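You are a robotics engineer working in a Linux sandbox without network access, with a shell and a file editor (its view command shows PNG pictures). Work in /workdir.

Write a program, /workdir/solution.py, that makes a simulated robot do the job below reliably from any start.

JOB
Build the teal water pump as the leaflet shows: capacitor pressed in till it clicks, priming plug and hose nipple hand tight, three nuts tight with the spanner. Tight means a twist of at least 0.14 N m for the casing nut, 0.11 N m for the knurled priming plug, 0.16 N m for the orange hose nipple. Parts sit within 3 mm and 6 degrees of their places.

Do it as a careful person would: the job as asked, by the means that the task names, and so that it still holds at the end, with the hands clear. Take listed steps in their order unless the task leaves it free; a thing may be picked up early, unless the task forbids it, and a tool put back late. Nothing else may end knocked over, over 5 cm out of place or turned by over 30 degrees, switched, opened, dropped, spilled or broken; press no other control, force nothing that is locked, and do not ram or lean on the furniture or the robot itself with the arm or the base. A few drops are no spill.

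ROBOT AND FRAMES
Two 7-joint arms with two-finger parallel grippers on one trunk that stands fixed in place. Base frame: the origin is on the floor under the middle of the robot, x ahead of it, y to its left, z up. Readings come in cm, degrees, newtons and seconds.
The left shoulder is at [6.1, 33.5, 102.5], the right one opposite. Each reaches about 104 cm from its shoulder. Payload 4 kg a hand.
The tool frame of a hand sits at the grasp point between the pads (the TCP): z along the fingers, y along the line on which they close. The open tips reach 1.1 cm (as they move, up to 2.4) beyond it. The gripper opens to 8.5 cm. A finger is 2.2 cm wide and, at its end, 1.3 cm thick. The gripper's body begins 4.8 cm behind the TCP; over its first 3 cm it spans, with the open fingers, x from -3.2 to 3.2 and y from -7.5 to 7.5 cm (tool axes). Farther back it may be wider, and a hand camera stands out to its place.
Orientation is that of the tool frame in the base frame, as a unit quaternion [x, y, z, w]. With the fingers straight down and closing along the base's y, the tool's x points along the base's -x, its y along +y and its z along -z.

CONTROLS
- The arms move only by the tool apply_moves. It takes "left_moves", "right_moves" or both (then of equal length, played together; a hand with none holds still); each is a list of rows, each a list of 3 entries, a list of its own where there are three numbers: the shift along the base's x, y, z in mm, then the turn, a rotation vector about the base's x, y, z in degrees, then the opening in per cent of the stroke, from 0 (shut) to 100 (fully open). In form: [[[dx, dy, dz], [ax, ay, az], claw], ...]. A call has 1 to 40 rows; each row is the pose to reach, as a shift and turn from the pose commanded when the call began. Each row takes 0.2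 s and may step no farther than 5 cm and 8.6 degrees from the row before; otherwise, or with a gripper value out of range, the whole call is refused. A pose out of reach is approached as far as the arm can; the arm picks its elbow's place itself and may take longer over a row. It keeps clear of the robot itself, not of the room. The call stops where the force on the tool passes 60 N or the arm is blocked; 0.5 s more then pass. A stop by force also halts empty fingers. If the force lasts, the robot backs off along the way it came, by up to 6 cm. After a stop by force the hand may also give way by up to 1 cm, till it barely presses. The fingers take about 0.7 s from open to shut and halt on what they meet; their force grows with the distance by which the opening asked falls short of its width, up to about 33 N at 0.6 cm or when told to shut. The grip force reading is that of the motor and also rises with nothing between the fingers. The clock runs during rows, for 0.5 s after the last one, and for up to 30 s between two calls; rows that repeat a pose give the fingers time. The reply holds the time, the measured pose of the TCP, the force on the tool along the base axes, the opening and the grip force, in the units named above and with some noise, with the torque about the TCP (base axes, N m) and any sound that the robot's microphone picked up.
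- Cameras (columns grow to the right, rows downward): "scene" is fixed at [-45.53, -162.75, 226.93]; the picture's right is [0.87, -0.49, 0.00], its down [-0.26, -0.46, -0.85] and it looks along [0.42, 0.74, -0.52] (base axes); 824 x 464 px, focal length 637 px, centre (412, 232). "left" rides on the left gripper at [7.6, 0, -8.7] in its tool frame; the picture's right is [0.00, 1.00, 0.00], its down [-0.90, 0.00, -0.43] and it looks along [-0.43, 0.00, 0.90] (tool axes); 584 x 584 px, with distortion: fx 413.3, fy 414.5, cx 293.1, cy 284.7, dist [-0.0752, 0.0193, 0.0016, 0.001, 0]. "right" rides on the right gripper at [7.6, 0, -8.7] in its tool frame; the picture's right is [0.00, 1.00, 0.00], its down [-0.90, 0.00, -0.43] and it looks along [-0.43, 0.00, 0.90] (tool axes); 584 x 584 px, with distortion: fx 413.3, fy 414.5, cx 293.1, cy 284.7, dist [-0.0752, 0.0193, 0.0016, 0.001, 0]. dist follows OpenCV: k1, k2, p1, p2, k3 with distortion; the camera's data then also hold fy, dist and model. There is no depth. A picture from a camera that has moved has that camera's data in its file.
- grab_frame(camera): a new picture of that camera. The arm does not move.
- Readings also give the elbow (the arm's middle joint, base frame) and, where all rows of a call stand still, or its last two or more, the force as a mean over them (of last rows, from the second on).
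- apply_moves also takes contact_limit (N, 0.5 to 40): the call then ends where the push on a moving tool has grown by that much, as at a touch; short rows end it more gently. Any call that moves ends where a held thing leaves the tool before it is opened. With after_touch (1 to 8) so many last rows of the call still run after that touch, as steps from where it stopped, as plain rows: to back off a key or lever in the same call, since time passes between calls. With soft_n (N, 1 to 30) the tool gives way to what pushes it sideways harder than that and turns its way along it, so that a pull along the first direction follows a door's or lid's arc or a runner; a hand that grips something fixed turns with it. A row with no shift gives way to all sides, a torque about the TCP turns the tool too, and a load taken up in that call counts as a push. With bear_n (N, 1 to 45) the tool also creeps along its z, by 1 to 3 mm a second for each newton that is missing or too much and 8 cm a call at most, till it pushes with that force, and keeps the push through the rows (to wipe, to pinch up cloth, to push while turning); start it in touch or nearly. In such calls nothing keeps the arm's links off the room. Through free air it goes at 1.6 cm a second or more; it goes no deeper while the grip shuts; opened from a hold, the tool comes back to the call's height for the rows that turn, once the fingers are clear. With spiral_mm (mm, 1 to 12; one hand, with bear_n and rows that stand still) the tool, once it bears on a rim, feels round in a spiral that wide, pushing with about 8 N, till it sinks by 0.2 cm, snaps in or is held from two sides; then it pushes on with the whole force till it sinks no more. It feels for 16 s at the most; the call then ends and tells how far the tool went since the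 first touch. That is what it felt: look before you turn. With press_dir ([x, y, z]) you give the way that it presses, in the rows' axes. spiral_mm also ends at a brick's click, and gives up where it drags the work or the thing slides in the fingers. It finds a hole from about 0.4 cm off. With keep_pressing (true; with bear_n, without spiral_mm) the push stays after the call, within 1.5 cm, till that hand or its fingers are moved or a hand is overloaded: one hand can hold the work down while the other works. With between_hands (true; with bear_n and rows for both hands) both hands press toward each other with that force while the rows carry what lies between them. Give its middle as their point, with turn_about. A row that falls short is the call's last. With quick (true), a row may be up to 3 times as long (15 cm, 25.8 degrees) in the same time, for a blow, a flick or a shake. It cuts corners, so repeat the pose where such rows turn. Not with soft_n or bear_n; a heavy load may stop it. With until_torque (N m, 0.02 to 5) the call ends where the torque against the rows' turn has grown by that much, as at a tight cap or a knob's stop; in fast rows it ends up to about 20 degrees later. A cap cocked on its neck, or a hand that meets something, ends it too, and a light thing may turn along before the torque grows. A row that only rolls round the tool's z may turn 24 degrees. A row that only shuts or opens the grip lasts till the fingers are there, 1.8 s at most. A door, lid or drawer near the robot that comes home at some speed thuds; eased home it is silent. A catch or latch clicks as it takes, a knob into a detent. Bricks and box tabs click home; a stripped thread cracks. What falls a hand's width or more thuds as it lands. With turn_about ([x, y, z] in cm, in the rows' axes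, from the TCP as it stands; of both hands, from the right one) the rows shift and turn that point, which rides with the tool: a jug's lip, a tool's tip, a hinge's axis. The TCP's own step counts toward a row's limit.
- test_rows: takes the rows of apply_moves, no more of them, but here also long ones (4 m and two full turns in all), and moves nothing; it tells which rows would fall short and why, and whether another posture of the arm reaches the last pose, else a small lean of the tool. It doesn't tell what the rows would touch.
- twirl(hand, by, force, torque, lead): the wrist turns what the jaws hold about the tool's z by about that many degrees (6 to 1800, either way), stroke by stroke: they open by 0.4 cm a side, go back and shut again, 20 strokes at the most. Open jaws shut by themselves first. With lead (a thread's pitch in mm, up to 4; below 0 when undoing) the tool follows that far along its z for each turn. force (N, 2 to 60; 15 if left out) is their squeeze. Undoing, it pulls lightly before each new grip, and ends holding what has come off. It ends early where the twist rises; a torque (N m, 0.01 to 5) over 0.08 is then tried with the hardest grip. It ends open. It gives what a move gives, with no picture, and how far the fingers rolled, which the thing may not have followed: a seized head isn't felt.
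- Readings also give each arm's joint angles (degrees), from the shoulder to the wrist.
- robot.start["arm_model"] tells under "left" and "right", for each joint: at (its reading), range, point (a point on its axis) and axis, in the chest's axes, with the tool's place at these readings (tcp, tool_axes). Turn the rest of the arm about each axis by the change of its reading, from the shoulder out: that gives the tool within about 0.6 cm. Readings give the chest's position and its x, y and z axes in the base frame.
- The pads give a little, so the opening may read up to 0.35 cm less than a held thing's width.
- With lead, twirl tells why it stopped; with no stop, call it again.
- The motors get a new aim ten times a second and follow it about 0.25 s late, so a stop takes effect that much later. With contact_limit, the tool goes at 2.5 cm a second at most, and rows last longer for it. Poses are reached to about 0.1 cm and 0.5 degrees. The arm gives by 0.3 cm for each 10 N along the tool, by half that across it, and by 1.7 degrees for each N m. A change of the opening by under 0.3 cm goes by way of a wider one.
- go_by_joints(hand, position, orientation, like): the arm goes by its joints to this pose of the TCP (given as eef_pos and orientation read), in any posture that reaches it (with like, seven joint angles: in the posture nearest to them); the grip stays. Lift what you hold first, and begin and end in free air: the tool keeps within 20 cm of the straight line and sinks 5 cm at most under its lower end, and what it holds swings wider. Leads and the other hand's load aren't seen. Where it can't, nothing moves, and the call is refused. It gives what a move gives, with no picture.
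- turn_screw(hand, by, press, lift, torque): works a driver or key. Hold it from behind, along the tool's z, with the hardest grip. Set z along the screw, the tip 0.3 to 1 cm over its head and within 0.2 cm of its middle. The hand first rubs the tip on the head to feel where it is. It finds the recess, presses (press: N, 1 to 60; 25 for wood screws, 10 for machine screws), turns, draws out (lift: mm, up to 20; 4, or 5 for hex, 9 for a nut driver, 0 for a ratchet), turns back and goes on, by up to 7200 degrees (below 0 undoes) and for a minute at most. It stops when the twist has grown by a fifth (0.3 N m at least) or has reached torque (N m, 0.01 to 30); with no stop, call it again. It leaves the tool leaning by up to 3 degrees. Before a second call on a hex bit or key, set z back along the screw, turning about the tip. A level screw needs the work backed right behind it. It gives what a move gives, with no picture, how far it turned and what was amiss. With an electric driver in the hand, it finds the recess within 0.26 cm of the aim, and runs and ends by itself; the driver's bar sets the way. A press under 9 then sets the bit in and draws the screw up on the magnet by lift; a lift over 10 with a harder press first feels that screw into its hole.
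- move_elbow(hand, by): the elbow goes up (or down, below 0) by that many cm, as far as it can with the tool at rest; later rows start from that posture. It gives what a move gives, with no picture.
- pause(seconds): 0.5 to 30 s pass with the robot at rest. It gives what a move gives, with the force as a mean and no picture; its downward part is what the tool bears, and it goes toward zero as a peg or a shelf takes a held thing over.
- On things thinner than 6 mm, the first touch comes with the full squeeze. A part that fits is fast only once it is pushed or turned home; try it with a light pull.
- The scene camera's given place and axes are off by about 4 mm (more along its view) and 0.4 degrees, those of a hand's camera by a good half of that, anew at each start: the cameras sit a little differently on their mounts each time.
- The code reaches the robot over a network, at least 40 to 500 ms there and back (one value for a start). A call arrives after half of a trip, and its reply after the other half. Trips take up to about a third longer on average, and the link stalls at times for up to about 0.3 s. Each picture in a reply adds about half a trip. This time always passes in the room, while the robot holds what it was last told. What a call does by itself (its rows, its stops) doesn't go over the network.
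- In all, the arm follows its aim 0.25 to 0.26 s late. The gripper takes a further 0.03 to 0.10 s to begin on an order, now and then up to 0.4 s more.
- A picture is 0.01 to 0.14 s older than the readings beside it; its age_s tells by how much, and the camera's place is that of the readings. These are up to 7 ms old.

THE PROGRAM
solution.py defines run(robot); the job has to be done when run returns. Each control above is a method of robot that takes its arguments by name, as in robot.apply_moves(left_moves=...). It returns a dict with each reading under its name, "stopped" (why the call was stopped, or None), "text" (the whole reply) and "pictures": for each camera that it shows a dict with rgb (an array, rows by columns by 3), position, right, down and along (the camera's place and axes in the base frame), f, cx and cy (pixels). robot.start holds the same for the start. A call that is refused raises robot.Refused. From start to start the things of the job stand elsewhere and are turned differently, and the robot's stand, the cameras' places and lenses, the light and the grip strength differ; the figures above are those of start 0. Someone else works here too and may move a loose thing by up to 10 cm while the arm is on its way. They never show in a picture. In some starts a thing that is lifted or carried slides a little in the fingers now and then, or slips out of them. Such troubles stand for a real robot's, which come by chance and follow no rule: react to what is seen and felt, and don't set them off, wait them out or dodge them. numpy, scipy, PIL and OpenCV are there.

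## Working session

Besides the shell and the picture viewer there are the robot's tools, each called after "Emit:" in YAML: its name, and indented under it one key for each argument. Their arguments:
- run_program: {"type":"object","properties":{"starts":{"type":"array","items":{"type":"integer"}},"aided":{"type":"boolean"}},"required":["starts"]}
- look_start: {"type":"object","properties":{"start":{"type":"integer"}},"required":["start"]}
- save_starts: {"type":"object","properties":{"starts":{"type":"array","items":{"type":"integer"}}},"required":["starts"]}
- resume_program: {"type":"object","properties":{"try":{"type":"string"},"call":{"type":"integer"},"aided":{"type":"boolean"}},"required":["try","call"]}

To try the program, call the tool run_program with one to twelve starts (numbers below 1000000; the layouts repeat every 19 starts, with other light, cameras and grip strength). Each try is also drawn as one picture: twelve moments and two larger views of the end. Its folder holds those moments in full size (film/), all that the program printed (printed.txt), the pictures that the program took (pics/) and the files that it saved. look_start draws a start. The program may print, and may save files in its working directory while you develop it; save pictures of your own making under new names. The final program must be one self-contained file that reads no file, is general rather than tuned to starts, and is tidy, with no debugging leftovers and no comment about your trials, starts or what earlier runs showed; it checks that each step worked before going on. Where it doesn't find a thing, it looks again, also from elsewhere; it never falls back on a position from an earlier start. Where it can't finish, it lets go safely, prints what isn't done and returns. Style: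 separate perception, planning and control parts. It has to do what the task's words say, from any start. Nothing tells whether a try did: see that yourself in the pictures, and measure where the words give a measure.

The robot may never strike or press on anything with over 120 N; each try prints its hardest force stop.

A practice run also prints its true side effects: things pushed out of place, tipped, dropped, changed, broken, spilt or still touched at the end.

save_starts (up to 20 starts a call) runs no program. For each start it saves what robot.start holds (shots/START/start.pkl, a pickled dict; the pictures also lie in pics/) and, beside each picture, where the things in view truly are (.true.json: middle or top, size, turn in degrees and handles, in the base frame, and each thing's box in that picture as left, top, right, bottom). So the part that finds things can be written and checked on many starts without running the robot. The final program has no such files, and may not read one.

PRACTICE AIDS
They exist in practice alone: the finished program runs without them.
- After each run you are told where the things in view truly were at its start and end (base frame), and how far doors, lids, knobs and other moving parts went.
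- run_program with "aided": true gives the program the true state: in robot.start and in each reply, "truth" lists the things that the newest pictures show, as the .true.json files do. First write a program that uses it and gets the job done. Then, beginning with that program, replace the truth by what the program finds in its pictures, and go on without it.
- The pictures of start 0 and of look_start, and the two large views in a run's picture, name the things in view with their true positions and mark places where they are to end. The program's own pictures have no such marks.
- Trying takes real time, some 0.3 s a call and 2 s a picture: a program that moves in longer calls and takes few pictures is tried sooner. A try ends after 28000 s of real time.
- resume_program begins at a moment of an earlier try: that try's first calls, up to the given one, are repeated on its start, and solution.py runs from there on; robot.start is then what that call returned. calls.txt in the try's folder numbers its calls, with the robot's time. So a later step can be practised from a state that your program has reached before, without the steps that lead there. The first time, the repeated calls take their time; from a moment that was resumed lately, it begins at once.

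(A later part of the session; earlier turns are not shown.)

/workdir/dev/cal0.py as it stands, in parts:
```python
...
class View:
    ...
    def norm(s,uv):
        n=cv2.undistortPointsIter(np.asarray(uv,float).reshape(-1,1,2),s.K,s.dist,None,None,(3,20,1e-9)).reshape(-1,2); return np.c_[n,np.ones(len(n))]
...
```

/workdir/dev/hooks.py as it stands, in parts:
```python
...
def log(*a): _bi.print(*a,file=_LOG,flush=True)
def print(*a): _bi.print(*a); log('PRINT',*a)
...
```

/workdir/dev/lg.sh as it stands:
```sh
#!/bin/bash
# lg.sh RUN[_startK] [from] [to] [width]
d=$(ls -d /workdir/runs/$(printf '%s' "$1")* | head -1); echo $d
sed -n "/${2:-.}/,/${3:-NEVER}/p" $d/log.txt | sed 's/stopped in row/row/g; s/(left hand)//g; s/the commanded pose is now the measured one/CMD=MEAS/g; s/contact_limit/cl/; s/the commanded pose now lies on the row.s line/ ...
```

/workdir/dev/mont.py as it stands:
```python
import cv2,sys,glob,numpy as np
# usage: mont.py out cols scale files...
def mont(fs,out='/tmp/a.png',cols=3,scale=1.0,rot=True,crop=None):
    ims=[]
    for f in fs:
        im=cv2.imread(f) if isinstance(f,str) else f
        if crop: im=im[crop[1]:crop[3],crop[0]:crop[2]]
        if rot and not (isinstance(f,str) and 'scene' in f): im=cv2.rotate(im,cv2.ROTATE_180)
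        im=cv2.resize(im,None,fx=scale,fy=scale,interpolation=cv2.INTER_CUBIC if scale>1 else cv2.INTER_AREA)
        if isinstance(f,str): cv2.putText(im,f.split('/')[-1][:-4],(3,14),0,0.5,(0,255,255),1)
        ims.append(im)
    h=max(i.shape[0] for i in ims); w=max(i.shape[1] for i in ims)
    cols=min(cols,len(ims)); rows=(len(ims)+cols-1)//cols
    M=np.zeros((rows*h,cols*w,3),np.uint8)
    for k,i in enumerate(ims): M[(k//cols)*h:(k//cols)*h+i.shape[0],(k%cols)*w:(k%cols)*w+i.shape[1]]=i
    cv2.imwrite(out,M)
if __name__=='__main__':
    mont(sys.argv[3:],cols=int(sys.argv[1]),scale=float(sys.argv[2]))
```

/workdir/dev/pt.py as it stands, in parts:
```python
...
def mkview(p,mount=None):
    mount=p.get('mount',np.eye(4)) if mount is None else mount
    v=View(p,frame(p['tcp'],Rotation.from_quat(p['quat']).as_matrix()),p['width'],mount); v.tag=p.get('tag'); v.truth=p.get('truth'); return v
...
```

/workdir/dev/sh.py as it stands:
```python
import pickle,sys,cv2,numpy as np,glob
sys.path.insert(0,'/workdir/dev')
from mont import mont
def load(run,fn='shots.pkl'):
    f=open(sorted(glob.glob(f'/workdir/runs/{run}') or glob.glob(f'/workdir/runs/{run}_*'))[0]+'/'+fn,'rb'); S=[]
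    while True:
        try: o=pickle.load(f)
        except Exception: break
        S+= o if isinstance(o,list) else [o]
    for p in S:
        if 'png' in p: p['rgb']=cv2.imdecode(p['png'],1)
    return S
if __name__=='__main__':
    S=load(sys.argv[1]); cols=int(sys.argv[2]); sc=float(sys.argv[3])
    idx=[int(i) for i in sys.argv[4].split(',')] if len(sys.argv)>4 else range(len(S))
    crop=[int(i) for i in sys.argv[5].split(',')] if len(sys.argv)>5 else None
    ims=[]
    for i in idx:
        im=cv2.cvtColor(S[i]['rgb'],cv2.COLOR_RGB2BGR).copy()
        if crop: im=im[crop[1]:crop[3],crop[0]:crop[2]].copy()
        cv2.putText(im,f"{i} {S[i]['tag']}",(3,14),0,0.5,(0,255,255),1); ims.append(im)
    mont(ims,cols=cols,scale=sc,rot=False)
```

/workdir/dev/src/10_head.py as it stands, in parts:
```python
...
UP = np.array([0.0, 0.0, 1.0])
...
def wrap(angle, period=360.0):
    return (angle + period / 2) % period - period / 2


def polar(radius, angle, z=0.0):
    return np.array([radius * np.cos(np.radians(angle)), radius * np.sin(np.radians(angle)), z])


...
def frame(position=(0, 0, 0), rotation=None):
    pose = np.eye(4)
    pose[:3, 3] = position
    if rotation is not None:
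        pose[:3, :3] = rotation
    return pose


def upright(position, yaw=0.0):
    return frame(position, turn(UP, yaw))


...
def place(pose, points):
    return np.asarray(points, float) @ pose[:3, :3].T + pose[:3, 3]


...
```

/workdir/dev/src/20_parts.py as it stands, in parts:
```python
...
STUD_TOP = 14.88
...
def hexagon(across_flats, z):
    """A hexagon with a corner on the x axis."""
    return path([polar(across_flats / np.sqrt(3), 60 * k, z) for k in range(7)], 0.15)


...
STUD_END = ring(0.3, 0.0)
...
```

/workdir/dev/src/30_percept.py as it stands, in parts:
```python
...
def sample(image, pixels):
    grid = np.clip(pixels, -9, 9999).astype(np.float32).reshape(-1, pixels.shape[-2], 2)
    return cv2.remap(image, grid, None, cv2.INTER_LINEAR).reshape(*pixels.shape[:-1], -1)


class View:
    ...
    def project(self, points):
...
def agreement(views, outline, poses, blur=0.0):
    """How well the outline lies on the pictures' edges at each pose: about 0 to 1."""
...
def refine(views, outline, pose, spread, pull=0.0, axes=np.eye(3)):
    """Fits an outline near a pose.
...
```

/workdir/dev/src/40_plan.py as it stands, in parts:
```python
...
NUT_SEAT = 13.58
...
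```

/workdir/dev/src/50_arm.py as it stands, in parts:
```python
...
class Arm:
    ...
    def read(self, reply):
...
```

```bash
cd /workdir; cat > /tmp/ny.py <<'E'
exec(open('dev/pt.py').read())
S=load('025_start1')
for i in list(range(98,144,1)):
    v=mkview(S[i]); nuts=[t for t in v.truth if t['name']=='casing nut']
    ring0=place(v.tool,[7.6,0,2.1])
    t=min(nuts,key=lambda t:np.linalg.norm(np.array(t['centre'])[:2]-ring0[:2]))
    c=np.array(t['centre']); 
    end,s=refine([v],STUD_END,frame([c[0],c[1],88.89]),(0.25,0.25,0,0,0,0))
    foot=end[:3,3]-UP*(STUD_TOP-NUT_SEAT)
    A=np.arange(0,60,1.0)
    sc=agreement([v],hexagon(1.3,0.58),[upright(foot,a) for a in A],0.0)
    sc2=agreement([v],hexagon(1.3,0.3),[upright(foot,a) for a in A],0.02)
    ph=lambda s:np.degrees(np.angle((s*np.exp(1j*np.radians(6*A))).sum()))/6
    ang=np.arange(0,360,2.0); rs=np.arange(0.62,0.76,0.02)
    P=np.array([[foot+polar(r,a,0.55) for a in ang] for r in rs])
    col=(sample(v.rgb.astype(np.float32),v.project(P))+3)/v.white
    f=np.clip(col[...,0]/col[...,1],0.6,0.95).mean(0)
    z=(f*np.exp(1j*np.radians(6*ang))).mean()
    ty=t['yaw']+90
    print(i,f"s{s:.2f} true {ty%60:.0f} argmax {wrap(A[sc.argmax()]-ty,60):.1f} ({sc.max():.2f}) harm {wrap(ph(sc)-ty,60):.1f} low {wrap(ph(sc2)-ty,60):.1f} col {wrap(np.degrees(np.angle(z))/6-ty,60):.1f} amp {abs(z):.3f}")
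E
python3 /tmp/ny.py; python3 - <<'E'
import json,glob
for d in sorted(glob.glob('/workdir/shots/*'),key=lambda s:int(s.split('/')[-1])):
    T={}
    for f in glob.glob(d+'/pics/*.true.json'):
        j=json.load(open(f)); j=j['things'] if isinstance(j,dict) else j
        for t in j: T[t['name']]=t
    if d.endswith('/0'):
        for k,t in T.items(): print(k,{a:b for a,b in t.items() if a not in('name','box')})
E
```

```text
98 s0.72 true 4 argmax -2.0 (0.33) harm 0.8 low 0.4 col 1.5 amp 0.014
99 s0.78 true 4 argmax -2.0 (0.31) harm 2.9 low 0.2 col 1.3 amp 0.013
100 s0.86 true 4 argmax 1.0 (0.35) harm -0.9 low -0.5 col 0.3 amp 0.015
101 s0.85 true 4 argmax 1.0 (0.32) harm 1.0 low -0.0 col -0.4 amp 0.020
102 s0.92 true 30 argmax 5.0 (0.30) harm -0.5 low 0.5 col 1.1 amp 0.005
103 s0.89 true 30 argmax 3.0 (0.33) harm -0.6 low 0.4 col 1.5 amp 0.009
104 s0.92 true 30 argmax 0.0 (0.35) harm -0.5 low -0.3 col 2.2 amp 0.011
105 s0.88 true 30 argmax 0.0 (0.39) harm 1.1 low 0.3 col 0.9 amp 0.009
106 s0.92 true 30 argmax 2.0 (0.37) harm -0.5 low 0.3 col 2.1 amp 0.007
107 s0.86 true 42 argmax 4.0 (0.35) harm 0.4 low 0.1 col 2.8 amp 0.010
108 s0.89 true 42 argmax 3.0 (0.44) harm 0.8 low 0.4 col 1.1 amp 0.013
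109 s0.94 true 42 argmax 2.0 (0.35) harm 3.0 low 1.4 col 2.6 amp 0.018
110 s0.92 true 43 argmax -16.0 (0.27) harm -8.8 low -0.4 col 0.7 amp 0.009
111 s0.88 true 43 argmax 3.0 (0.36) harm 2.3 low -0.0 col 0.7 amp 0.010
112 s0.89 true 43 argmax 4.0 (0.33) harm 1.8 low -0.1 col 0.7 amp 0.014
113 s0.90 true 43 argmax 0.0 (0.44) harm -0.2 low -0.1 col 1.7 amp 0.008
114 s0.88 true 43 argmax 0.0 (0.34) harm 2.1 low 0.8 col 0.7 amp 0.013
115 s0.92 true 43 argmax 1.0 (0.44) harm 1.5 low 0.1 col -0.0 amp 0.020
116 s0.87 true 43 argmax 3.0 (0.42) harm 1.0 low -0.0 col 0.2 amp 0.017
117 s0.91 true 43 argmax 2.0 (0.44) harm -0.2 low -0.3 col 0.0 amp 0.023
118 s0.92 true 43 argmax 1.0 (0.42) harm 0.5 low -0.2 col 0.4 amp 0.018
119 s0.91 true 43 argmax -3.0 (0.38) harm -1.4 low -0.4 col 1.4 amp 0.012
120 s0.92 true 43 argmax 3.0 (0.36) harm 2.0 low 0.8 col -0.8 amp 0.017
121 s0.91 true 43 argmax -1.0 (0.40) harm 0.8 low 0.3 col 0.7 amp 0.020
122 s0.93 true 43 argmax 4.0 (0.34) harm -1.2 low 0.1 col 1.4 amp 0.013
123 s0.93 true 43 argmax 2.0 (0.35) harm 1.4 low 1.0 col -0.0 amp 0.020
124 s0.91 true 43 argmax 4.0 (0.34) harm -0.8 low -0.2 col -1.5 amp 0.019
125 s0.93 true 43 argmax -1.0 (0.39) harm -0.9 low 0.0 col 1.0 amp 0.012
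126 s0.92 true 43 argmax -2.0 (0.24) harm 1.9 low -0.4 col 0.5 amp 0.012
127 s0.93 true 43 argmax 4.0 (0.33) harm -1.0 low -0.1 col 0.5 amp 0.014
128 s0.93 true 43 argmax 4.0 (0.33) harm -0.8 low -0.5 col 1.7 amp 0.014
129 s0.92 true 43 argmax 12.0 (0.22) harm 3.1 low -0.4 col 0.0 amp 0.014
130 s0.92 true 43 argmax 3.0 (0.31) harm -2.9 low -0.7 col 1.6 amp 0.015
131 s0.91 true 43 argmax 4.0 (0.36) harm 0.2 low 0.6 col 1.0 amp 0.017
132 s0.91 true 43 argmax 4.0 (0.25) harm 2.8 low 0.1 col 0.9 amp 0.014
133 s0.92 true 43 argmax 4.0 (0.24) harm -5.0 low 0.1 col 0.4 amp 0.013
134 s0.90 true 43 argmax 3.0 (0.20) harm -0.3 low -0.1 col -1.3 amp 0.014
135 s0.90 true 43 argmax 4.0 (0.28) harm -4.0 low -0.7 col -0.5 amp 0.014
136 s0.90 true 43 argmax 4.0 (0.32) harm -0.2 low -0.6 col -1.0 amp 0.016
137 s0.91 true 43 argmax 4.0 (0.25) harm -2.6 low -1.1 col 0.3 amp 0.015
138 s0.93 true 43 argmax 4.0 (0.30) harm -0.5 low -0.6 col 0.6 amp 0.017
139 s0.89 true 44 argmax 4.0 (0.29) harm 1.8 low -0.1 col -0.4 amp 0.014
140 s0.91 true 44 argmax -4.0 (0.25) harm -0.8 low -0.7 col 1.8 amp 0.015
141 s0.90 true 44 argmax 3.0 (0.27) harm 4.4 low 0.6 col -0.9 amp 0.015
142 s0.91 true 44 argmax -2.0 (0.30) harm -1.5 low -0.4 col 0.0 amp 0.016
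143 s0.91 true 44 argmax 2.0 (0.23) harm -4.4 low -1.4 col -2.2 amp 0.013
teal pump housing {'centre': [74.6, 29.9, 81.4], 'size': [11.6, 16.0, 14.9], 'yaw': -90.0, 'tilt': 0, 'foot_top_z': [74.0, 88.9]}
pump rotor {'centre': [80.2, 56.5, 82.3], 'size': [4.4, 4.4, 13.4], 'yaw': -95.0, 'tilt': 0, 'foot_top_z': [75.6, 89.0]}
pump bearing {'centre': [57.4, 43.0, 75.5], 'size': [3.2, 3.2, 1.0], 'yaw': -96.0, 'tilt': 0, 'foot_top_z': [75.0, 76.0]}
end shield {'centre': [74.0, 43.7, 75.3], 'size': [11.8, 11.4, 2.6], 'yaw': -87.0, 'tilt': 0, 'foot_top_z': [74.0, 76.6]}
red gasket {'centre': [58.3, 52.1, 76.1], 'size': [9.0, 9.0, 0.2], 'yaw': -96.0, 'tilt': 0, 'foot_top_z': [76.0, 76.2]}
shaft seal {'centre': [56.8, 37.0, 75.7], 'size': [2.4, 2.4, 1.4], 'yaw': -96.0, 'tilt': 0, 'foot_top_z': [75.0, 76.4]}
brass impeller {'centre': [56.1, 30.0, 75.7], 'size': [5.8, 5.8, 1.5], 'yaw': -96.0, 'tilt': 0, 'foot_top_z': [75.0, 76.5]}
teal pump casing {'centre': [80.5, 14.8, 77.1], 'size': [13.3, 11.2, 6.2], 'yaw': -101.0, 'tilt': 0, 'foot_top_z': [74.0, 80.2]}
pump capacitor {'centre': [68.5, 6.2, 78.7], 'size': [3.0, 3.0, 5.8], 'yaw': -90.0, 'tilt': 0, 'foot_top_z': [75.8, 81.6]}
casing nut {'centre': [62.1, 10.8, 75.5], 'size': [1.3, 1.5, 0.6], 'yaw': -82.0, 'tilt': 0, 'foot_top_z': [75.2, 75.8]}
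knurled priming plug {'centre': [68.5, 19.9, 76.1], 'size': [2.2, 2.2, 2.2], 'yaw': -90.0, 'tilt': 0, 'foot_top_z': [75.0, 77.2]}
orange hose nipple {'centre': [68.5, 13.5, 77.2], 'size': [3.3, 3.3, 4.7], 'yaw': -90.0, 'tilt': 0, 'foot_top_z': [74.9, 79.6]}
pump parts board {'centre': [57.3, 42.2, 75.0], 'size': [30.0, 9.6, 2.0], 'yaw': -96.0, 'tilt': 0, 'foot_top_z': [74.0, 76.0]}
spanner {'centre': [55.3, 9.4, 75.8], 'size': [17.4, 3.0, 0.9], 'yaw': -92.0, 'tilt': 2, 'foot_top_z': [75.3, 76.3], 'handles': [[55.3, 9.3, 75.8]]}
```

```bash
cd /workdir; python3 - <<'E'
import json,glob,numpy as np
for d in sorted(glob.glob('/workdir/shots/*'),key=lambda s:int(s.split('/')[-1])):
    T={}
    for f in glob.glob(d+'/pics/*.true.json'):
        j=json.load(open(f)); j=j['things'] if isinstance(j,dict) else j
        for t in j: T[t['name']]=t
    g=lambda k:(T[k]['centre'][:2],T[k]['yaw']) if k in T else None
    b=T.get('pump parts board'); e=None
    if b: a=np.radians(b['yaw']+90); e=round(b['centre'][0]+4.8/np.cos(a)-np.tan(a)*(37-b['centre'][1]),1)
    print(d.split('/')[-1],'edge',e,'H',g('teal pump housing'),'R',g('pump rotor'),'S',g('end shield'),'C',g('teal pump casing'),'sp',g('spanner'),'pl',g('knurled priming plug'))
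E
grep -h "detect rotor" runs/025_start*/log.txt | grep -v spot | cut -c1-200 | head -40
```

```text
0 edge 61.6 H ([74.6, 29.9], -90.0) R ([80.2, 56.5], -95.0) S ([74.0, 43.7], -87.0) C ([80.5, 14.8], -101.0) sp ([55.3, 9.4], -92.0) pl ([68.5, 19.9], -90.0)
1 edge 61.3 H ([76.6, 29.7], -90.0) R ([72.4, 55.5], -82.0) S ([71.0, 43.2], -92.0) C ([83.2, 14.4], -94.0) sp None pl ([71.2, 16.7], -89.0)
2 edge 61.9 H ([75.3, 30.2], -87.0) R ([84.1, 44.6], -123.0) S ([70.7, 44.9], -95.0) C ([80.8, 11.6], -70.0) sp None pl ([67.8, 17.1], -90.0)
3 edge 62.0 H ([77.5, 31.2], -91.0) R ([73.8, 56.0], -83.0) S ([71.8, 44.7], -90.0) C ([81.0, 8.3], -77.0) sp ([52.4, 12.4], -95.0) pl ([68.1, 16.2], -86.0)
4 edge 63.5 H ([81.0, 30.3], -84.0) R ([70.9, 56.6], -71.0) S ([71.8, 44.7], -90.0) C ([80.7, 7.4], -77.0) sp None pl ([67.8, 20.7], -93.0)
5 edge 63.3 H ([75.6, 30.1], -86.0) R ([82.8, 52.4], -98.0) S ([71.8, 44.7], -90.0) C ([82.4, 14.0], -81.0) sp ([52.3, 15.2], -99.0) pl ([67.7, 17.6], -83.0)
6 edge 62.3 H ([74.5, 31.2], -88.0) R ([83.6, 49.0], -63.0) S ([71.8, 44.7], -90.0) C ([80.7, 9.4], -87.0) sp None pl ([69.7, 15.9], -93.0)
7 edge None H ([75.1, 30.7], -94.0) R ([84.8, 55.2], -70.0) S ([70.5, 45.4], -87.0) C ([81.2, 14.6], -107.0) sp ([54.1, 11.3], -81.0) pl ([67.2, 18.8], -81.0)
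8 edge 60.1 H ([76.1, 30.5], -95.0) R ([85.3, 50.4], -107.0) S ([71.3, 48.5], -113.0) C ([80.7, 10.1], -82.0) sp ([56.3, 4.7], -92.0) pl ([68.1, 17.7], -83.0)
9 edge 60.1 H ([73.0, 30.4], -87.0) R ([83.0, 51.7], -93.0) S ([71.8, 44.7], -90.0) C ([80.3, 13.1], -101.0) sp None pl ([67.2, 19.6], -83.0)
10 edge None H ([76.6, 29.7], -90.0) R ([84.5, 49.6], -118.0) S ([71.8, 44.7], -90.0) C ([80.9, 13.5], -96.0) sp ([54.6, 11.0], -106.0) pl ([67.5, 18.9], -88.0)
11 edge 62.8 H ([75.7, 29.9], -88.0) R ([85.0, 55.0], -98.0) S ([73.0, 44.1], -93.0) C ([81.6, 14.4], -99.0) sp None pl ([68.2, 18.0], -87.0)
12 edge 62.3 H ([76.1, 29.7], -90.0) R ([81.4, 55.6], -92.0) S ([75.5, 44.1], -91.0) C ([80.7, 12.2], -66.0) sp ([55.6, 8.2], -84.0) pl ([67.4, 19.0], -86.0)
13 edge 63.4 H ([75.6, 30.5], -88.0) R ([83.2, 49.0], -80.0) S ([71.8, 44.7], -90.0) C ([82.1, 15.0], -83.0) sp ([55.0, 5.6], -96.0) pl ([68.7, 19.5], -78.0)
14 edge 59.6 H ([74.2, 30.6], -93.0) R ([81.2, 56.4], -81.0) S ([77.1, 44.7], -88.0) C ([80.3, 8.5], -68.0) sp ([54.3, 9.6], -87.0) pl ([68.6, 19.3], -94.0)
15 edge 61.8 H ([77.5, 31.1], -87.0) R ([74.0, 55.4], -93.0) S ([71.8, 44.7], -90.0) C ([82.2, 15.3], -88.0) sp None pl ([68.7, 16.9], -92.0)
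16 edge 62.6 H ([76.0, 30.7], -86.0) R ([83.3, 46.7], -98.0) S ([71.8, 44.7], -90.0) C ([82.9, 11.0], -80.0) sp ([56.0, 9.0], -88.0) pl ([70.3, 16.5], -91.0)
17 edge 61.9 H ([73.9, 30.8], -89.0) R ([85.6, 45.0], -96.0) S ([73.9, 46.5], -95.0) C ([81.8, 7.3], -73.0) sp None pl ([67.6, 19.4], -83.0)
18 edge 60.3 H ([73.0, 31.3], -91.0) R ([85.8, 45.1], -95.0) S ([70.6, 45.6], -93.0) C ([81.5, 8.8], -80.0) sp ([55.1, 15.3], -96.0) pl ([67.3, 15.8], -86.0)
    survey detect rotor (72.46,55.46,75.63) y-2.3 l0.0 s0.44 | (71.41,3.42,76.04) y-175.5 l0.0 s0.18
    find_in detect rotor (72.61,56.25,74.01) y5.5 l0.0 s0.21 | (89.66,27.20,74.01) y-80.3 l0.0 s0.12
    find_in detect rotor (72.48,55.48,75.61) y96.2 l0.0 s0.42 | (66.17,31.07,75.61) y116.7 l0.0 s0.15
    find_in detect rotor (65.58,30.05,74.01) y42.2 l0.0 s0.14 | (86.57,46.54,74.01) y16.4 l0.0 s0.11
    find_in detect rotor (58.38,0.17,75.61) y-34.0 l0.0 s0.11 | (89.64,30.29,75.61) y-31.6 l0.0 s0.10
    find_in detect rotor (72.64,56.26,74.01) y5.8 l0.0 s0.21 | (89.60,49.04,74.01) y89.2 l0.0 s0.13
    find_in detect rotor (72.49,55.46,75.61) y141.9 l0.0 s0.42 | (66.13,31.00,75.61) y105.9 l0.0 s0.14
    find_in detect rotor (65.61,30.03,74.01) y43.0 l0.0 s0.14 | (86.51,46.49,74.01) y14.9 l0.0 s0.11
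    find_in detect rotor (89.70,30.19,75.61) y-68.1 l0.0 s0.14 | (58.43,0.15,75.61) y96.1 l0.0 s0.11
    find_in detect rotor (72.62,56.27,74.01) y14.1 l0.0 s0.21 | (89.60,49.05,74.01) y-11.6 l0.0 s0.11
    find_in detect rotor (72.46,55.44,75.61) y9.1 l0.0 s0.46 | (66.13,31.00,75.61) y102.0 l0.0 s0.14
    survey detect rotor (84.47,49.70,75.48) y-27.9 l0.0 s0.47 | (67.78,12.73,75.40) y-52.2 l0.0 s0.18
    survey detect rotor (84.99,55.05,75.49) y-6.4 l0.0 s0.43 | (68.51,12.01,75.66) y-91.9 l0.0 s0.20
    find_in detect rotor (85.91,55.77,74.03) y-1.5 l0.0 s0.28 | (90.22,50.24,74.03) y-58.1 l0.0 s0.11
    find_in detect rotor (84.92,55.01,75.63) y2.5 l0.0 s0.42 | (68.23,16.75,75.63) y40.2 l0.0 s0.09
    find_in detect rotor (86.77,56.63,74.03) y102.5 l0.0 s0.31 | (87.01,47.70,74.03) y19.9 l0.0 s0.12
    find_in detect rotor (84.94,54.94,75.63) y75.4 l0.0 s0.32 | (58.23,0.06,75.63) y-164.5 l0.0 s0.10
    find_in detect rotor (85.94,55.75,74.03) y-3.4 l0.0 s0.27 | (90.22,50.23,74.03) y99.2 l0.0 s0.11
    find_in detect rotor (84.93,55.00,75.63) y-10.1 l0.0 s0.41 | (89.23,49.78,75.63) y55.8 l0.0 s0.10
    find_in detect rotor (86.74,56.63,74.03) y89.7 l0.0 s0.32 | (87.12,47.57,74.03) y23.8 l0.0 s0.12
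    find_in detect rotor (84.93,54.96,75.63) y-99.2 l0.0 s0.33 | (58.20,0.08,75.63) y-50.8 l0.0 s0.10
    find_in detect rotor (85.94,55.76,74.03) y-3.9 l0.0 s0.28 | (90.19,50.23,74.03) y-138.4 l0.0 s0.11
    find_in detect rotor (84.94,55.01,75.63) y-1.8 l0.0 s0.43 | (54.60,-0.17,75.63) y-98.9 l0.0 s0.10
    find_in detect rotor (86.79,56.68,74.03) y170.7 l0.0 s0.32 | (57.51,-0.98,74.03) y-140.5 l0.0 s0.11
    find_in detect rotor (84.94,54.97,75.63) y-21.9 l0.0 s0.32 | (58.21,0.03,75.63) y-80.5 l0.0 s0.10
    find_in detect rotor (85.93,55.80,74.03) y4.1 l0.0 s0.28 | (90.25,50.26,74.03) y52.2 l0.0 s0.12
    find_in detect rotor (84.95,55.03,75.63) y-2.8 l0.0 s0.43 | (89.30,49.83,75.63) y177.5 l0.0 s0.11
    find_in detect rotor (86.77,56.62,74.03) y157.6 l0.0 s0.32 | (87.01,47.67,74.03) y19.3 l0.0 s0.11
    find_in detect rotor (84.93,54.94,75.63) y98.3 l0.0 s0.32 | (90.08,31.97,75.63) y174.1 l0.0 s0.10
    find_in detect rotor (85.73,55.57,74.03) y-83.2 l0.0 s0.31 | (90.24,50.23,74.03) y-58.2 l0.0 s0.13
    find_in detect rotor (84.93,55.01,75.63) y-4.9 l0.0 s0.43 | (89.19,49.78,75.63) y-51.4 l0.0 s0.11
    find_in detect rotor (86.75,56.64,74.03) y162.5 l0.0 s0.33 | (87.02,47.72,74.03) y18.9 l0.0 s0.11
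    find_in detect rotor (84.94,54.96,75.63) y-140.6 l0.0 s0.34 | (90.43,31.43,75.63) y172.5 l0.0 s0.10
    find_in detect rotor (85.70,55.60,74.03) y7.2 l0.0 s0.29 | (90.22,50.25,74.03) y1.8 l0.0 s0.12
    find_in detect rotor (84.91,55.03,75.63) y-4.9 l0.0 s0.42 | (89.25,49.84,75.63) y-161.7 l0.0 s0.10
    find_in detect rotor (86.71,56.60,74.03) y142.7 l0.0 s0.30 | (87.02,47.73,74.03) y18.3 l0.0 s0.11
    find_in detect rotor (84.93,54.92,75.63) y104.1 l0.0 s0.32 | (58.25,0.10,75.63) y24.6 l0.0 s0.10
    survey detect rotor (81.38,55.61,75.60) y0.8 l0.0 s0.48 | (67.80,12.78,75.37) y-27.8 l0.0 s0.21
    survey detect rotor (83.19,48.97,75.50) y10.9 l0.0 s0.50 | (71.33,6.36,75.77) y43.2 l0.0 s0.22
    survey detect rotor (84.18,44.54,75.56) y-33.7 l0.0 s0.50 | (67.90,11.19,75.34) y12.7 l0.0 s0.17
```

```bash
cd /workdir; python3 - <<'E'
import re,glob,collections
D=collections.defaultdict(list)
for f in sorted(glob.glob('runs/025_start*/log.txt')):
    for l in open(f):
        m=re.match(r'\s+(\w+) (detect|in_hand) ([a-z ]+) \(',l)
        if m:
            s=re.findall(r' s(-?\d\.\d+)',l); D[m.group(1),m.group(3)].append([float(x) for x in s]+[0])
        m=re.match(r'\s+(in_place|sight_pump) refine \(\S+,\S+,(\d+)',l)
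        if m: D[m.group(1),m.group(2)].append([float(re.findall(r' s(-?\d\.\d+)',l)[0]),0])
for k,v in sorted(D.items()):
    a=sorted(x[0] for x in v); print(k,len(v),'best',a[:4],'..',a[len(a)//2],a[-1],'second max',max(x[1] for x in v))
E
dev/lg.sh 025_start13 "STEP 5 " "PRINT" 300 | tail -24 | cut -c1-260
```

```text
('check_hold', 'bearing') 21 best [0.46, 0.48, 0.49, 0.49] .. 0.55 0.59 second max 0
('check_hold', 'capacitor') 52 best [0.61, 0.63, 0.65, 0.65] .. 0.73 0.83 second max 0
('check_hold', 'casing') 18 best [0.54, 0.55, 0.56, 0.56] .. 0.58 0.62 second max 0
('check_hold', 'end shield') 21 best [0.56, 0.57, 0.57, 0.58] .. 0.6 0.64 second max 0
('check_hold', 'gasket') 21 best [0.66, 0.69, 0.69, 0.69] .. 0.73 0.8 second max 0
('check_hold', 'impeller') 18 best [0.46, 0.47, 0.47, 0.49] .. 0.6 0.62 second max 0
('check_hold', 'nut') 34 best [0.19, 0.21, 0.26, 0.4] .. 0.58 0.68 second max 0
('check_hold', 'rotor') 21 best [0.28, 0.32, 0.33, 0.33] .. 0.37 0.43 second max 0
('check_hold', 'shaft seal') 18 best [0.47, 0.47, 0.48, 0.48] .. 0.5 0.59 second max 0
('check_hold', 'spanner') 2 best [0.56, 0.62] .. 0.62 0.62 second max 0
('find_in', 'end shield') 2 best [0.76, 0.77] .. 0.77 0.77 second max 0
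('find_in', 'gasket') 20 best [0.17, 0.17, 0.17, 0.18] .. 0.19 0.27 second max 0.16
('find_in', 'nut') 44 best [0.22, 0.23, 0.23, 0.23] .. 0.25 0.32 second max 0.29
('find_in', 'rotor') 34 best [0.11, 0.14, 0.14, 0.14] .. 0.32 0.46 second max 0.15
('find_in', 'shaft seal') 4 best [0.5, 0.5, 0.63, 0.68] .. 0.63 0.68 second max 0.23
('find_pump', 'housing') 10 best [0.61, 0.61, 0.63, 0.64] .. 0.65 0.66 second max 0.15
('find_pump', 'pump') 25 best [0.38, 0.4, 0.4, 0.41] .. 0.51 0.59 second max 0.1
('in_place', '75') 1 best [0.37] .. 0.37 0.37 second max 0
('in_place', '76') 8 best [0.36, 0.37, 0.37, 0.37] .. 0.38 0.39 second max 0
('in_place', '77') 7 best [0.64, 0.64, 0.64, 0.65] .. 0.65 0.72 second max 0
('in_place', '78') 8 best [0.83, 0.84, 0.85, 0.86] .. 0.86 0.87 second max 0
('in_place', '84') 13 best [0.65, 0.66, 0.67, 0.68] .. 0.69 0.77 second max 0
('in_place', '85') 1 best [0.72] .. 0.72 0.72 second max 0
('in_place', '86') 18 best [0.5, 0.52, 0.52, 0.55] .. 0.7 0.8 second max 0
('in_place', '87') 7 best [0.38, 0.86, 0.87, 0.88] .. 0.88 0.92 second max 0
('in_place', '88') 6 best [0.59, 0.6, 0.61, 0.62] .. 0.62 0.63 second max 0
('sight_pump', '73') 13 best [0.32, 0.33, 0.39, 0.42] .. 0.55 0.69 second max 0
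('sight_pump', '74') 107 best [0.24, 0.25, 0.25, 0.25] .. 0.57 0.71 second max 0
('spot', 'bearing') 7 best [0.6, 0.64, 0.7, 0.7] .. 0.7 0.72 second max 0
('spot', 'capacitor') 10 best [0.79, 0.8, 0.81, 0.83] .. 0.84 0.87 second max 0
('spot', 'casing') 6 best [0.63, 0.63, 0.65, 0.66] .. 0.66 0.68 second max 0
('spot', 'end shield') 10 best [0.04, 0.06, 0.7, 0.73] .. 0.76 0.78 second max 0
('spot', 'gasket') 7 best [0.72, 0.77, 0.78, 0.79] .. 0.79 0.81 second max 0
('spot', 'impeller') 14 best [0.42, 0.52, 0.55, 0.61] .. 0.62 0.65 second max 0
('spot', 'nut') 14 best [0.74, 0.74, 0.75, 0.75] .. 0.77 0.8 second max 0.11
('spot', 'rotor') 9 best [0.62, 0.62, 0.62, 0.62] .. 0.63 0.65 second max 0
('spot', 'shaft seal') 8 best [0.61, 0.63, 0.64, 0.64] .. 0.65 0.67 second max 0
('spot', 'spanner') 1 best [0.66] .. 0.66 0.66 second max 0
('survey', 'bearing') 10 best [0.73, 0.74, 0.74, 0.75] .. 0.76 0.8 second max 0.37
('survey', 'capacitor') 10 best [0.81, 0.82, 0.82, 0.83] .. 0.84 0.91 second max 0.37
('survey', 'casing') 10 best [0.7, 0.71, 0.71, 0.71] .. 0.73 0.76 second max 0.09
('survey', 'end shield') 10 best [0.79, 0.79, 0.79, 0.8] .. 0.8 0.82 second max 0.1
('survey', 'gasket') 10 best [0.79, 0.79, 0.79, 0.79] .. 0.8 0.81 second max 0.14
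('survey', 'hose nipple') 10 best [0.66, 0.68, 0.69, 0.69] .. 0.71 0.75 second max 0.3
('survey', 'housing') 10 best [0.64, 0.64, 0.65, 0.67] .. 0.67 0.7 second max 0.18
('survey', 'impeller') 10 best [0.49, 0.49, 0.5, 0.52] .. 0.53 0.56 second max 0.2
('survey', 'nut') 30 best [0.67, 0.68, 0.7, 0.7] .. 0.75 0.8 second max 0.79
('survey', 'priming plug') 10 best [0.74, 0.76, 0.78, 0.78] .. 0.78 0.82 second max 0.28
('survey', 'rotor') 10 best [0.43, 0.44, 0.47, 0.48] .. 0.49 0.51 second max 0.22
('survey', 'shaft seal') 10 best [0.61, 0.63, 0.64, 0.64] .. 0.65 0.68 second max 0.27
('survey', 'spanner') 10 best [0.55, 0.63, 0.67, 0.67] .. 0.68 0.74 second max 0.34
#176 apply [4] [0.0,0.0,0.0] r0.0 c20  t381.7 -> [54.81,50.35,78.02] y-89.8 l0.2 F[0.5,-0.7,0.6] T[0.01,0.02,0.01] w1.72 g0.0 e37 
#177 apply [2] [0.0,0.0,0.0] r0.0 c0  t383.2 -> [54.81,50.35,78.02] y-89.8 l0.2 F[0.8,0.5,0.1] T[-0.02,0.02,-0.02] w0.95 g36.8 e37 
#178 apply [3] [0.0,0.0,30.0] r0.0 c0  t385.4 -> [54.78,50.3,81.0] y-89.8 l0.2 F[-0.7,-0.2,-1.1] T[-0.04,-0.02,0.01] w0.95 g36.7 e37 
#180 picture 31 T gasket [58.8,50.3,79.1] y-90.0 t0
    check_hold in_hand gasket (58.84,50.29,79.01) y0.0 l0.2 change p[ 0.04  0.02 -0.02] r[0.2 0.1 0. ] s0.77
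#181 apply [5] [-0.5,-0.2,135.0] r0.2 c0  t389.9 -> [54.85,50.3,94.57] y-89.8 l0.2 F[0.4,-0.4,-1.3] T[-0.02,0.01,0.03] w0.95 g37.2 e35 
#182 go_by   t392.7 -> [69.66,39.75,94.68] y-89.2 l15.2 F[0.1,0.0,-1.4] T[0.0,0.02,0.01] w0.95 g37.0 e37 
#184 picture 32 T gasket [73.7,39.3,92.8] y-90.0 t15
    sight_pump refine (73.88,30.34,74.02) y0.6 l0.0 d[0.01 0.02 0.  ] dy0.1 s0.70
    check_hold in_hand gasket (73.69,39.26,92.80) y0.7 l14.9 change p[-0.04 -0.03 -0.01] r[-0. -0. -0.] s0.77
#185 apply [4] [1.7,-94.6,-14.9] r15.0 c0  t397.1 -> [70.01,30.33,93.22] y-89.2 l0.6 F[-0.6,-0.1,-1.0] T[-0.01,0.0,0.01] w0.95 g36.8 e26 
#187 picture 33 T gasket [74.0,30.4,91.3] y-90.0 t1
    check_hold in_hand gasket (74.04,30.35,91.24) y0.7 l0.6 change p[0.01 0.02 0.02] r[-0.3 -0.1 -0. ] s0.71
#188 apply [2] [-0.0,-0.3,-19.1] r0.4 c0  t400.7 -> [69.88,30.47,91.2] y-89.1 l0.2 F[-0.2,0.1,-0.3] T[-0.01,-0.01,-0.05] w0.95 g37.3 e25 
#189 apply [4] [0.0,0.0,-7.5] r0.0 c0  t402.4 -> [69.9,30.49,90.55] y-89.1 l0.2 F[0.4,-0.2,-0.6] T[-0.02,0.0,0.0] w0.95 g36.9 e25 
#190 apply [4] [-0.2,-1.1,0.1] r0.0 c0  t404.1 -> [69.91,30.36,90.59] y-89.1 l0.2 F[-0.3,0.6,-0.7] T[0.01,0.0,0.0] w0.95 g36.8 e25 
#191 apply [4] [-0.3,-0.3,-0.1] r0.0 c0  t405.7 -> [69.85,30.27,90.57] y-89.1 l0.2 F[0.7,0.6,0.7] T[-0.01,-0.02,0.02] w0.95 g36.7 e25 
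#192 apply [2] [0.0,0.0,0.0] r0.0 c19  t407.2 -> [69.85,30.27,90.55] y-89.1 l0.2 F[0.4,0.0,-0.3] T[0.01,-0.02,-0.02] w1.65 g0.0 e25 
#193 apply [3] [0.0,0.0,39.7] r0.0 c19  t408.7 -> [69.78,30.12,94.42] y-89.1 l0.2 F[0.3,0.6,0.0] T[0.02,-0.02,-0.01] w1.65 g0.1 e25 
#194 go_by   t414.7 -> [70.77,30.29,96.28] y0.1 l25.7 F[-0.7,-0.3,-0.9] T[0.0,0.05,-0.04] w1.65 g0.0 e30 
#195 apply [2] [0.0,0.0,0.0] r0.0 c100  t416.6 -> [70.78,30.29,96.26] y-0.1 l25.5 F[0.7,-0.7,0.3] T[0.0,0.01,0.0] w8.55 g0.1 e30 
#197 picture 34 T gasket [74.2,30.6,86.8] y-92.0 t4
    in_place refine (74.12,30.56,86.57) y0.6 l0.2 d[0.24 0.22 0.15] dy0.0 s0.80
PRINT fitting the gasket: it is not seen in its place
```

```bash
cd /workdir; grep -B9 -A8 "elbow would" runs/025_start10/log.txt | cut -c1-220; grep -B12 -A3 "fingers met something$" runs/025_start12/log.txt | cut -c1-250; grep -h -i "twirl" runs/022_start0/log.txt | cut -c1-600
```

```text
#73 apply [2] [0.0,0.0,0.0] r0.0 c100  t154.5 -> [70.66,30.18,94.95] y-0.4 l25.4 F[0.3,-0.1,-0.3] T[-0.01,0.0,0.03] w8.52 g0.1 e30 
#75 picture 14 T capacitor [66.2,30.2,81.3] y-61.0 t0
    in_place refine (66.34,30.23,78.56) y-0.3 l1.2 d[0.17 0.01 0.18] dy-0.0 s0.87
STEP 2 fitting the rotor call 75 t155.7 real 263 cpu 39
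    fetch choose_grasp (np.float64(-10.0), 28)
#76 go_by   t159.5 -> [84.06,49.8,95.22] y-9.8 l28.0 F[-0.3,0.8,0.4] T[0.02,-0.05,-0.02] w8.52 g0.1 e37 
#77 apply [2] [0.0,0.0,0.0] r0.0 c38  t161.1 -> [84.07,49.73,95.29] y-9.8 l28.0 F[-0.1,0.1,-0.3] T[0.0,0.03,0.01] w3.24 g0.0 e36 
#79 picture 15 T leaflet [101.1,32.3,87.2] y-92.0 t0; lead [62.4,-29.2,74.2] yNone tNone; lead [62.4,-21.2,74.2] yNone tNone
    spot detect rotor (84.43,49.67,75.67) y-44.4 l0.0 s0.65
PRINT fitting the rotor: the elbow would swing out too far
    fetch choose_grasp (np.float64(-15.0), 28)
#80 go_by   t164.6 -> [84.07,49.73,95.2] y-14.8 l27.9 F[0.0,-0.8,0.0] T[0.01,0.01,-0.01] w3.24 g0.0 e36 
#81 apply [2] [0.0,0.0,0.0] r0.0 c38  t165.6 -> [84.06,49.76,95.27] y-14.8 l28.0 F[-0.7,0.8,-0.3] T[0.02,0.01,0.04] w3.24 g0.0 e36 
#83 picture 16 
    spot detect rotor (84.42,49.67,75.67) y-35.8 l0.0 s0.65
#84 apply [6] [-0.2,-0.7,-27.0] r8.6 c38 {'contact_limit': 6} t168.9 -> [84.01,49.66,92.6] y-6.6 l27.9 F[-0.1,0.5,0.9] T[-0.02,0.0,0.0] w3.24 g0.0 e32 
#85 apply [20] [0.0,0.0,-48.0] r0.0 c38 {'contact_limit': 5} t173.6 -> [83.99,49.69,87.69] y-6.5 l27.9 F[-0.3,-0.3,-0.7] T[0.01,0.0,0.04] w3.24 g0.1 e32 
#86 apply [4] [0.0,0.0,0.0] r0.0 c38  t175.0 -> [84.0,49.62,87.76] y-6.6 l27.9 F[0.8,0.4,-0.2] T[0.02,-0.03,-0.01] w3.24 g0.1 e32 
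#269 picture 46 
    spot detect impeller (58.18,26.37,75.02) y0.9 l0.0 s0.62
    find_flat with_flat_found (58.18,26.37,75.02) y0.9 l0.0
    fetch choose_grasp (np.float64(114.42756355549642), 0.0)
#270 apply [5] [1.3,-1.5,136.2] r0.2 c100  t486.3 -> [55.2,26.12,94.44] y0.1 l25.7 F[-0.5,0.2,-0.1] T[0.0,0.02,0.02] w8.52 g0.1 e29 
#271 go_by   t492.5 -> [58.15,26.36,94.47] y114.3 l0.1 F[1.1,-0.5,-0.1] T[-0.02,-0.01,0.03] w8.52 g0.1 e28 
#272 apply [5] [0.0,0.0,-125.6] r0.0 c100  t494.2 -> [58.21,26.34,82.16] y114.3 l0.0 F[0.5,-0.4,-0.1] T[0.0,0.01,0.0] w8.52 g0.0 e27 
#273 apply [2] [0.0,0.0,0.0] r0.0 c85  t495.4 -> [58.22,26.33,82.18] y114.3 l0.1 F[-0.1,0.8,0.3] T[-0.01,0.0,-0.03] w7.19 g0.1 e27 
#275 picture 47 
    spot detect impeller (58.25,26.37,75.02) y1.8 l0.0 s0.55
#276 apply [6] [0.7,-0.0,-27.0] r0.9 c85 {'contact_limit': 6} t499.0 -> [58.19,26.4,79.33] y115.2 l0.4 F[-0.8,-1.2,-0.4] T[0.01,0.0,0.01] w7.19 g0.1 e26 
#277 apply [9] [0.0,0.0,-22.2] r0.0 c85 {'contact_limit': 5} t501.5 -> [58.17,26.36,77.74] y115.3 l0.5 F[-1.6,-0.5,1.3] T[0.05,-0.1,0.01] w7.26 g0.3 e27 stopped in row 9 (left hand): the force on the tool changed by as much as was asked; the commande
PRINT fitting the impeller: the fingers met something
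#278 apply [3] [0.0,0.0,40.0] r0.0 c85  t502.8 -> [58.22,26.38,81.71] y115.3 l0.3 F[-0.7,-0.1,0.2] T[0.04,0.0,0.0] w7.19 g0.1 e27 
#279 apply [4] [-0.3,0.1,111.8] r0.3 c85  t504.3 -> [58.22,26.29,93.07] y115.2 l0.3 F[1.1,0.6,-0.4] T[0.0,0.03,0.03] w7.19 g0.2 e28 
#280 go_by   t511.5 -> [70.64,33.44,93.8] y0.2 l25.5 F[-0.4,1.0,-0.6] T[0.0,0.0,-0.01] w7.19 g0.1 e32 
#438 twirl  {'by': 720,'force': 15,'torque': 0.16,'lead': 1.25} t782.9 R188 -> [70.0,31.11,94.5] y-48.3 l0.7 F[-0.4,0.0,-0.2] T[0.02,0.04,-0.03] w3.25 g0.1 q3,4=-2,46 e33 fingers rolled: 720.0 | strokes: 6
#441 twirl  {'by': 720,'force': 15,'torque': 0.16,'lead': 1.25} t822.9 R292 -> [69.99,31.16,94.45] y14.8 l0.8 F[-0.1,1.1,0.5] T[0.02,0.03,0.01] w3.18 g0.1 q3,4=8,46 e31 fingers rolled: 339.0 | strokes: 5 | stopped: the twist at the wrist rose to the torque asked for
#444 twirl  {'by': 720,'force': 15,'torque': 0.16,'lead': 1.25} t835.3 R323 -> [70.0,31.16,94.45] y11.5 l0.9 F[0.4,-0.4,1.0] T[0.02,0.01,0.03] w3.18 g0.1 q3,4=7,46 e31 fingers rolled: 2.0 | strokes: 2 | stopped: the twist at the wrist rose to the torque asked for
#447 twirl  {'by': 720,'force': 15,'torque': 0.16,'lead': 1.25} t847.7 R353 -> [70.01,31.16,94.45] y6.8 l0.9 F[0.0,0.1,0.9] T[-0.01,0.02,0.0] w3.18 g0.1 q3,4=6,46 e31 fingers rolled: 2.0 | strokes: 2 | stopped: the twist at the wrist rose to the torque asked for
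#450 twirl  {'by': 720,'force': 15,'torque': 0.16,'lead': 1.25} t859.8 R382 -> [70.03,31.17,94.44] y3.0 l0.8 F[0.1,-0.3,-0.1] T[0.0,-0.02,-0.01] w3.23 g0.0 q3,4=5,46 e31 fingers rolled: 1.0 | strokes: 2 | stopped: the twist at the wrist rose to the torque asked for
#453 twirl  {'by': 720,'force': 15,'torque': 0.16,'lead': 1.25} t871.5 R412 -> [70.03,31.17,94.45] y0.9 l0.7 F[-0.5,-0.4,-0.4] T[0.02,0.01,0.03] w3.23 g0.1 q3,4=5,46 e31 fingers rolled: 1.0 | strokes: 2 | stopped: the twist at the wrist rose to the torque asked for
#486 twirl  {'by': 720,'force': 15,'torque': 0.22,'lead': 1.25} t971.6 R592 -> [71.78,36.62,95.92] y-49.0 l0.8 F[0.6,0.8,-0.3] T[-0.01,0.01,0.01] w4.9 g0.0 q3,4=-2,35 e36 fingers rolled: 720.0 | strokes: 6
#489 twirl  {'by': 720,'force': 15,'torque': 0.22,'lead': 1.25} t1014.4 R680 -> [71.81,36.56,95.81] y18.6 l1.3 F[0.3,0.2,0.0] T[0.02,-0.01,0.01] w4.96 g0.2 q3,4=7,36 e34 fingers rolled: 329.0 | strokes: 5 | stopped: the twist at the wrist rose to the torque asked for
#492 twirl  {'by': 720,'force': 15,'torque': 0.22,'lead': 1.25} t1027.3 R706 -> [71.8,36.57,95.84] y15.3 l1.1 F[0.5,-0.6,0.1] T[-0.02,0.02,0.04] w4.84 g0.0 q3,4=7,35 e35 fingers rolled: 2.0 | strokes: 2 | stopped: the twist at the wrist rose to the torque asked for
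#495 twirl  {'by': 720,'force': 15,'torque': 0.22,'lead': 1.25} t1040.5 R737 -> [71.8,36.59,95.89] y13.4 l1.1 F[-0.4,0.7,-0.1] T[0.06,0.03,0.0] w4.84 g0.1 q3,4=6,35 e35 fingers rolled: 2.0 | strokes: 2 | stopped: the twist at the wrist rose to the torque asked for
#498 twirl  {'by': 720,'force': 15,'torque': 0.22,'lead': 1.25} t1053.5 R768 -> [71.83,36.59,95.91] y11.4 l1.2 F[-0.3,0.1,0.7] T[-0.02,0.02,0.01] w4.84 g0.1 q3,4=6,35 e35 fingers rolled: 1.0 | strokes: 2 | stopped: the twist at the wrist rose to the torque asked for
#501 twirl  {'by': 720,'force': 15,'torque': 0.22,'lead': 1.25} t1066.4 R798 -> [71.82,36.59,95.94] y8.1 l1.1 F[-1.1,0.3,-0.1] T[-0.02,0.0,-0.04] w4.84 g0.1 q3,4=5,34 e35 fingers rolled: 2.0 | strokes: 2 | stopped: the twist at the wrist rose to the torque asked for
```

```bash
cd /workdir; cat > /tmp/ry.py <<'E'
exec(open('dev/pt.py').read())
for k in (1,2,5,9,10,12):
    f=open(f'runs/025_start{k}/shots.pkl','rb'); last=None; out=[]
    i=0
    while True:
        try: p=pickle.load(f)
        except Exception: break
        T={t['name']:t for t in p['truth'] or []}
        h=T.get('teal pump housing'); 
        if h:
            s=(h['yaw'],)+tuple((round(wrap(T[n]['yaw']-h['yaw'])) if n in T and T[n]['centre'][2]>83 and np.linalg.norm(np.subtract(T[n]['centre'],h['centre'])[:2])<2 else None) for n in('pump rotor','brass impeller'))
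            if s!=last and s[1:]!=(None,None): out.append((i,)+s); last=s
        i+=1
    print(k,out)
E
python3 /tmp/ry.py; grep -h "shaft_yaw [-0-9]" runs/025_start{1,2,5,9,10,12}/log.txt; ls pics start0 start0/pics
```

```text
1 [(41, -90.0, 11, None), (69, -90.0, 11, 14), (72, -123.0, 12, 15), (74, -153.0, 12, 15), (84, -153.0, 11, 14), (102, -154.0, 12, 15)]
2 [(18, -90.0, 4, None), (19, -90.0, 5, None), (46, -90.0, None, 8), (47, -90.0, 5, 8), (48, -90.0, None, 8), (49, -116.0, 4, 7), (50, -116.0, None, 7), (51, -149.0, 5, 8), (52, -149.0, None, 8), (54, -149.0, 5, 8), (57, -149.0, None, 8), (64, -149.0, 5, 8), (65, -149.0, None, 8), (66, -149.0, 5, 8), (67, -149.0, None, 8), (68, -149.0, 5, 8), (69, -149.0, None, 8), (70, -149.0, 5, 8), (71, -149.0, None, 8), (72, -149.0, 5, 8), (73, -149.0, None, 8), (74, -149.0, 5, 8)]
5 [(18, -90.0, -5, None), (19, -90.0, -4, None), (46, -90.0, -4, 1), (49, -118.0, -4, 1), (51, -151.0, -5, 1), (61, -152.0, -5, 1)]
9 [(18, -89.0, -1, None), (19, -89.0, -2, None), (48, -89.0, -2, 2), (51, -117.0, -2, 2), (53, -150.0, -3, 2), (63, -151.0, -2, 2)]
10 [(19, -90.0, 5, None), (56, -90.0, 5, 9), (59, -123.0, 5, 9), (61, -153.0, 6, 10), (75, -153.0, 5, 9)]
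12 [(19, -90.0, -6, None), (54, -90.0, -6, -4), (57, -124.0, -6, -3), (59, -153.0, -6, -2), (69, -153.0, -6, -3), (75, -154.0, -5, -2), (79, -153.0, -6, -3), (81, -157.0, -5, -2), (83, -158.0, -6, -3)]
    shaft_yaw 14.3
    shaft_yaw 5.7
    shaft_yaw -0.4
    shaft_yaw 0.2
    shaft_yaw 8.1
    shaft_yaw -177.0
    shaft_yaw -4.5
pics:

start0:
pics

start0/pics:
000_left.json
000_left.png
000_right.json
000_right.png
000_scene.json
000_scene.png
```

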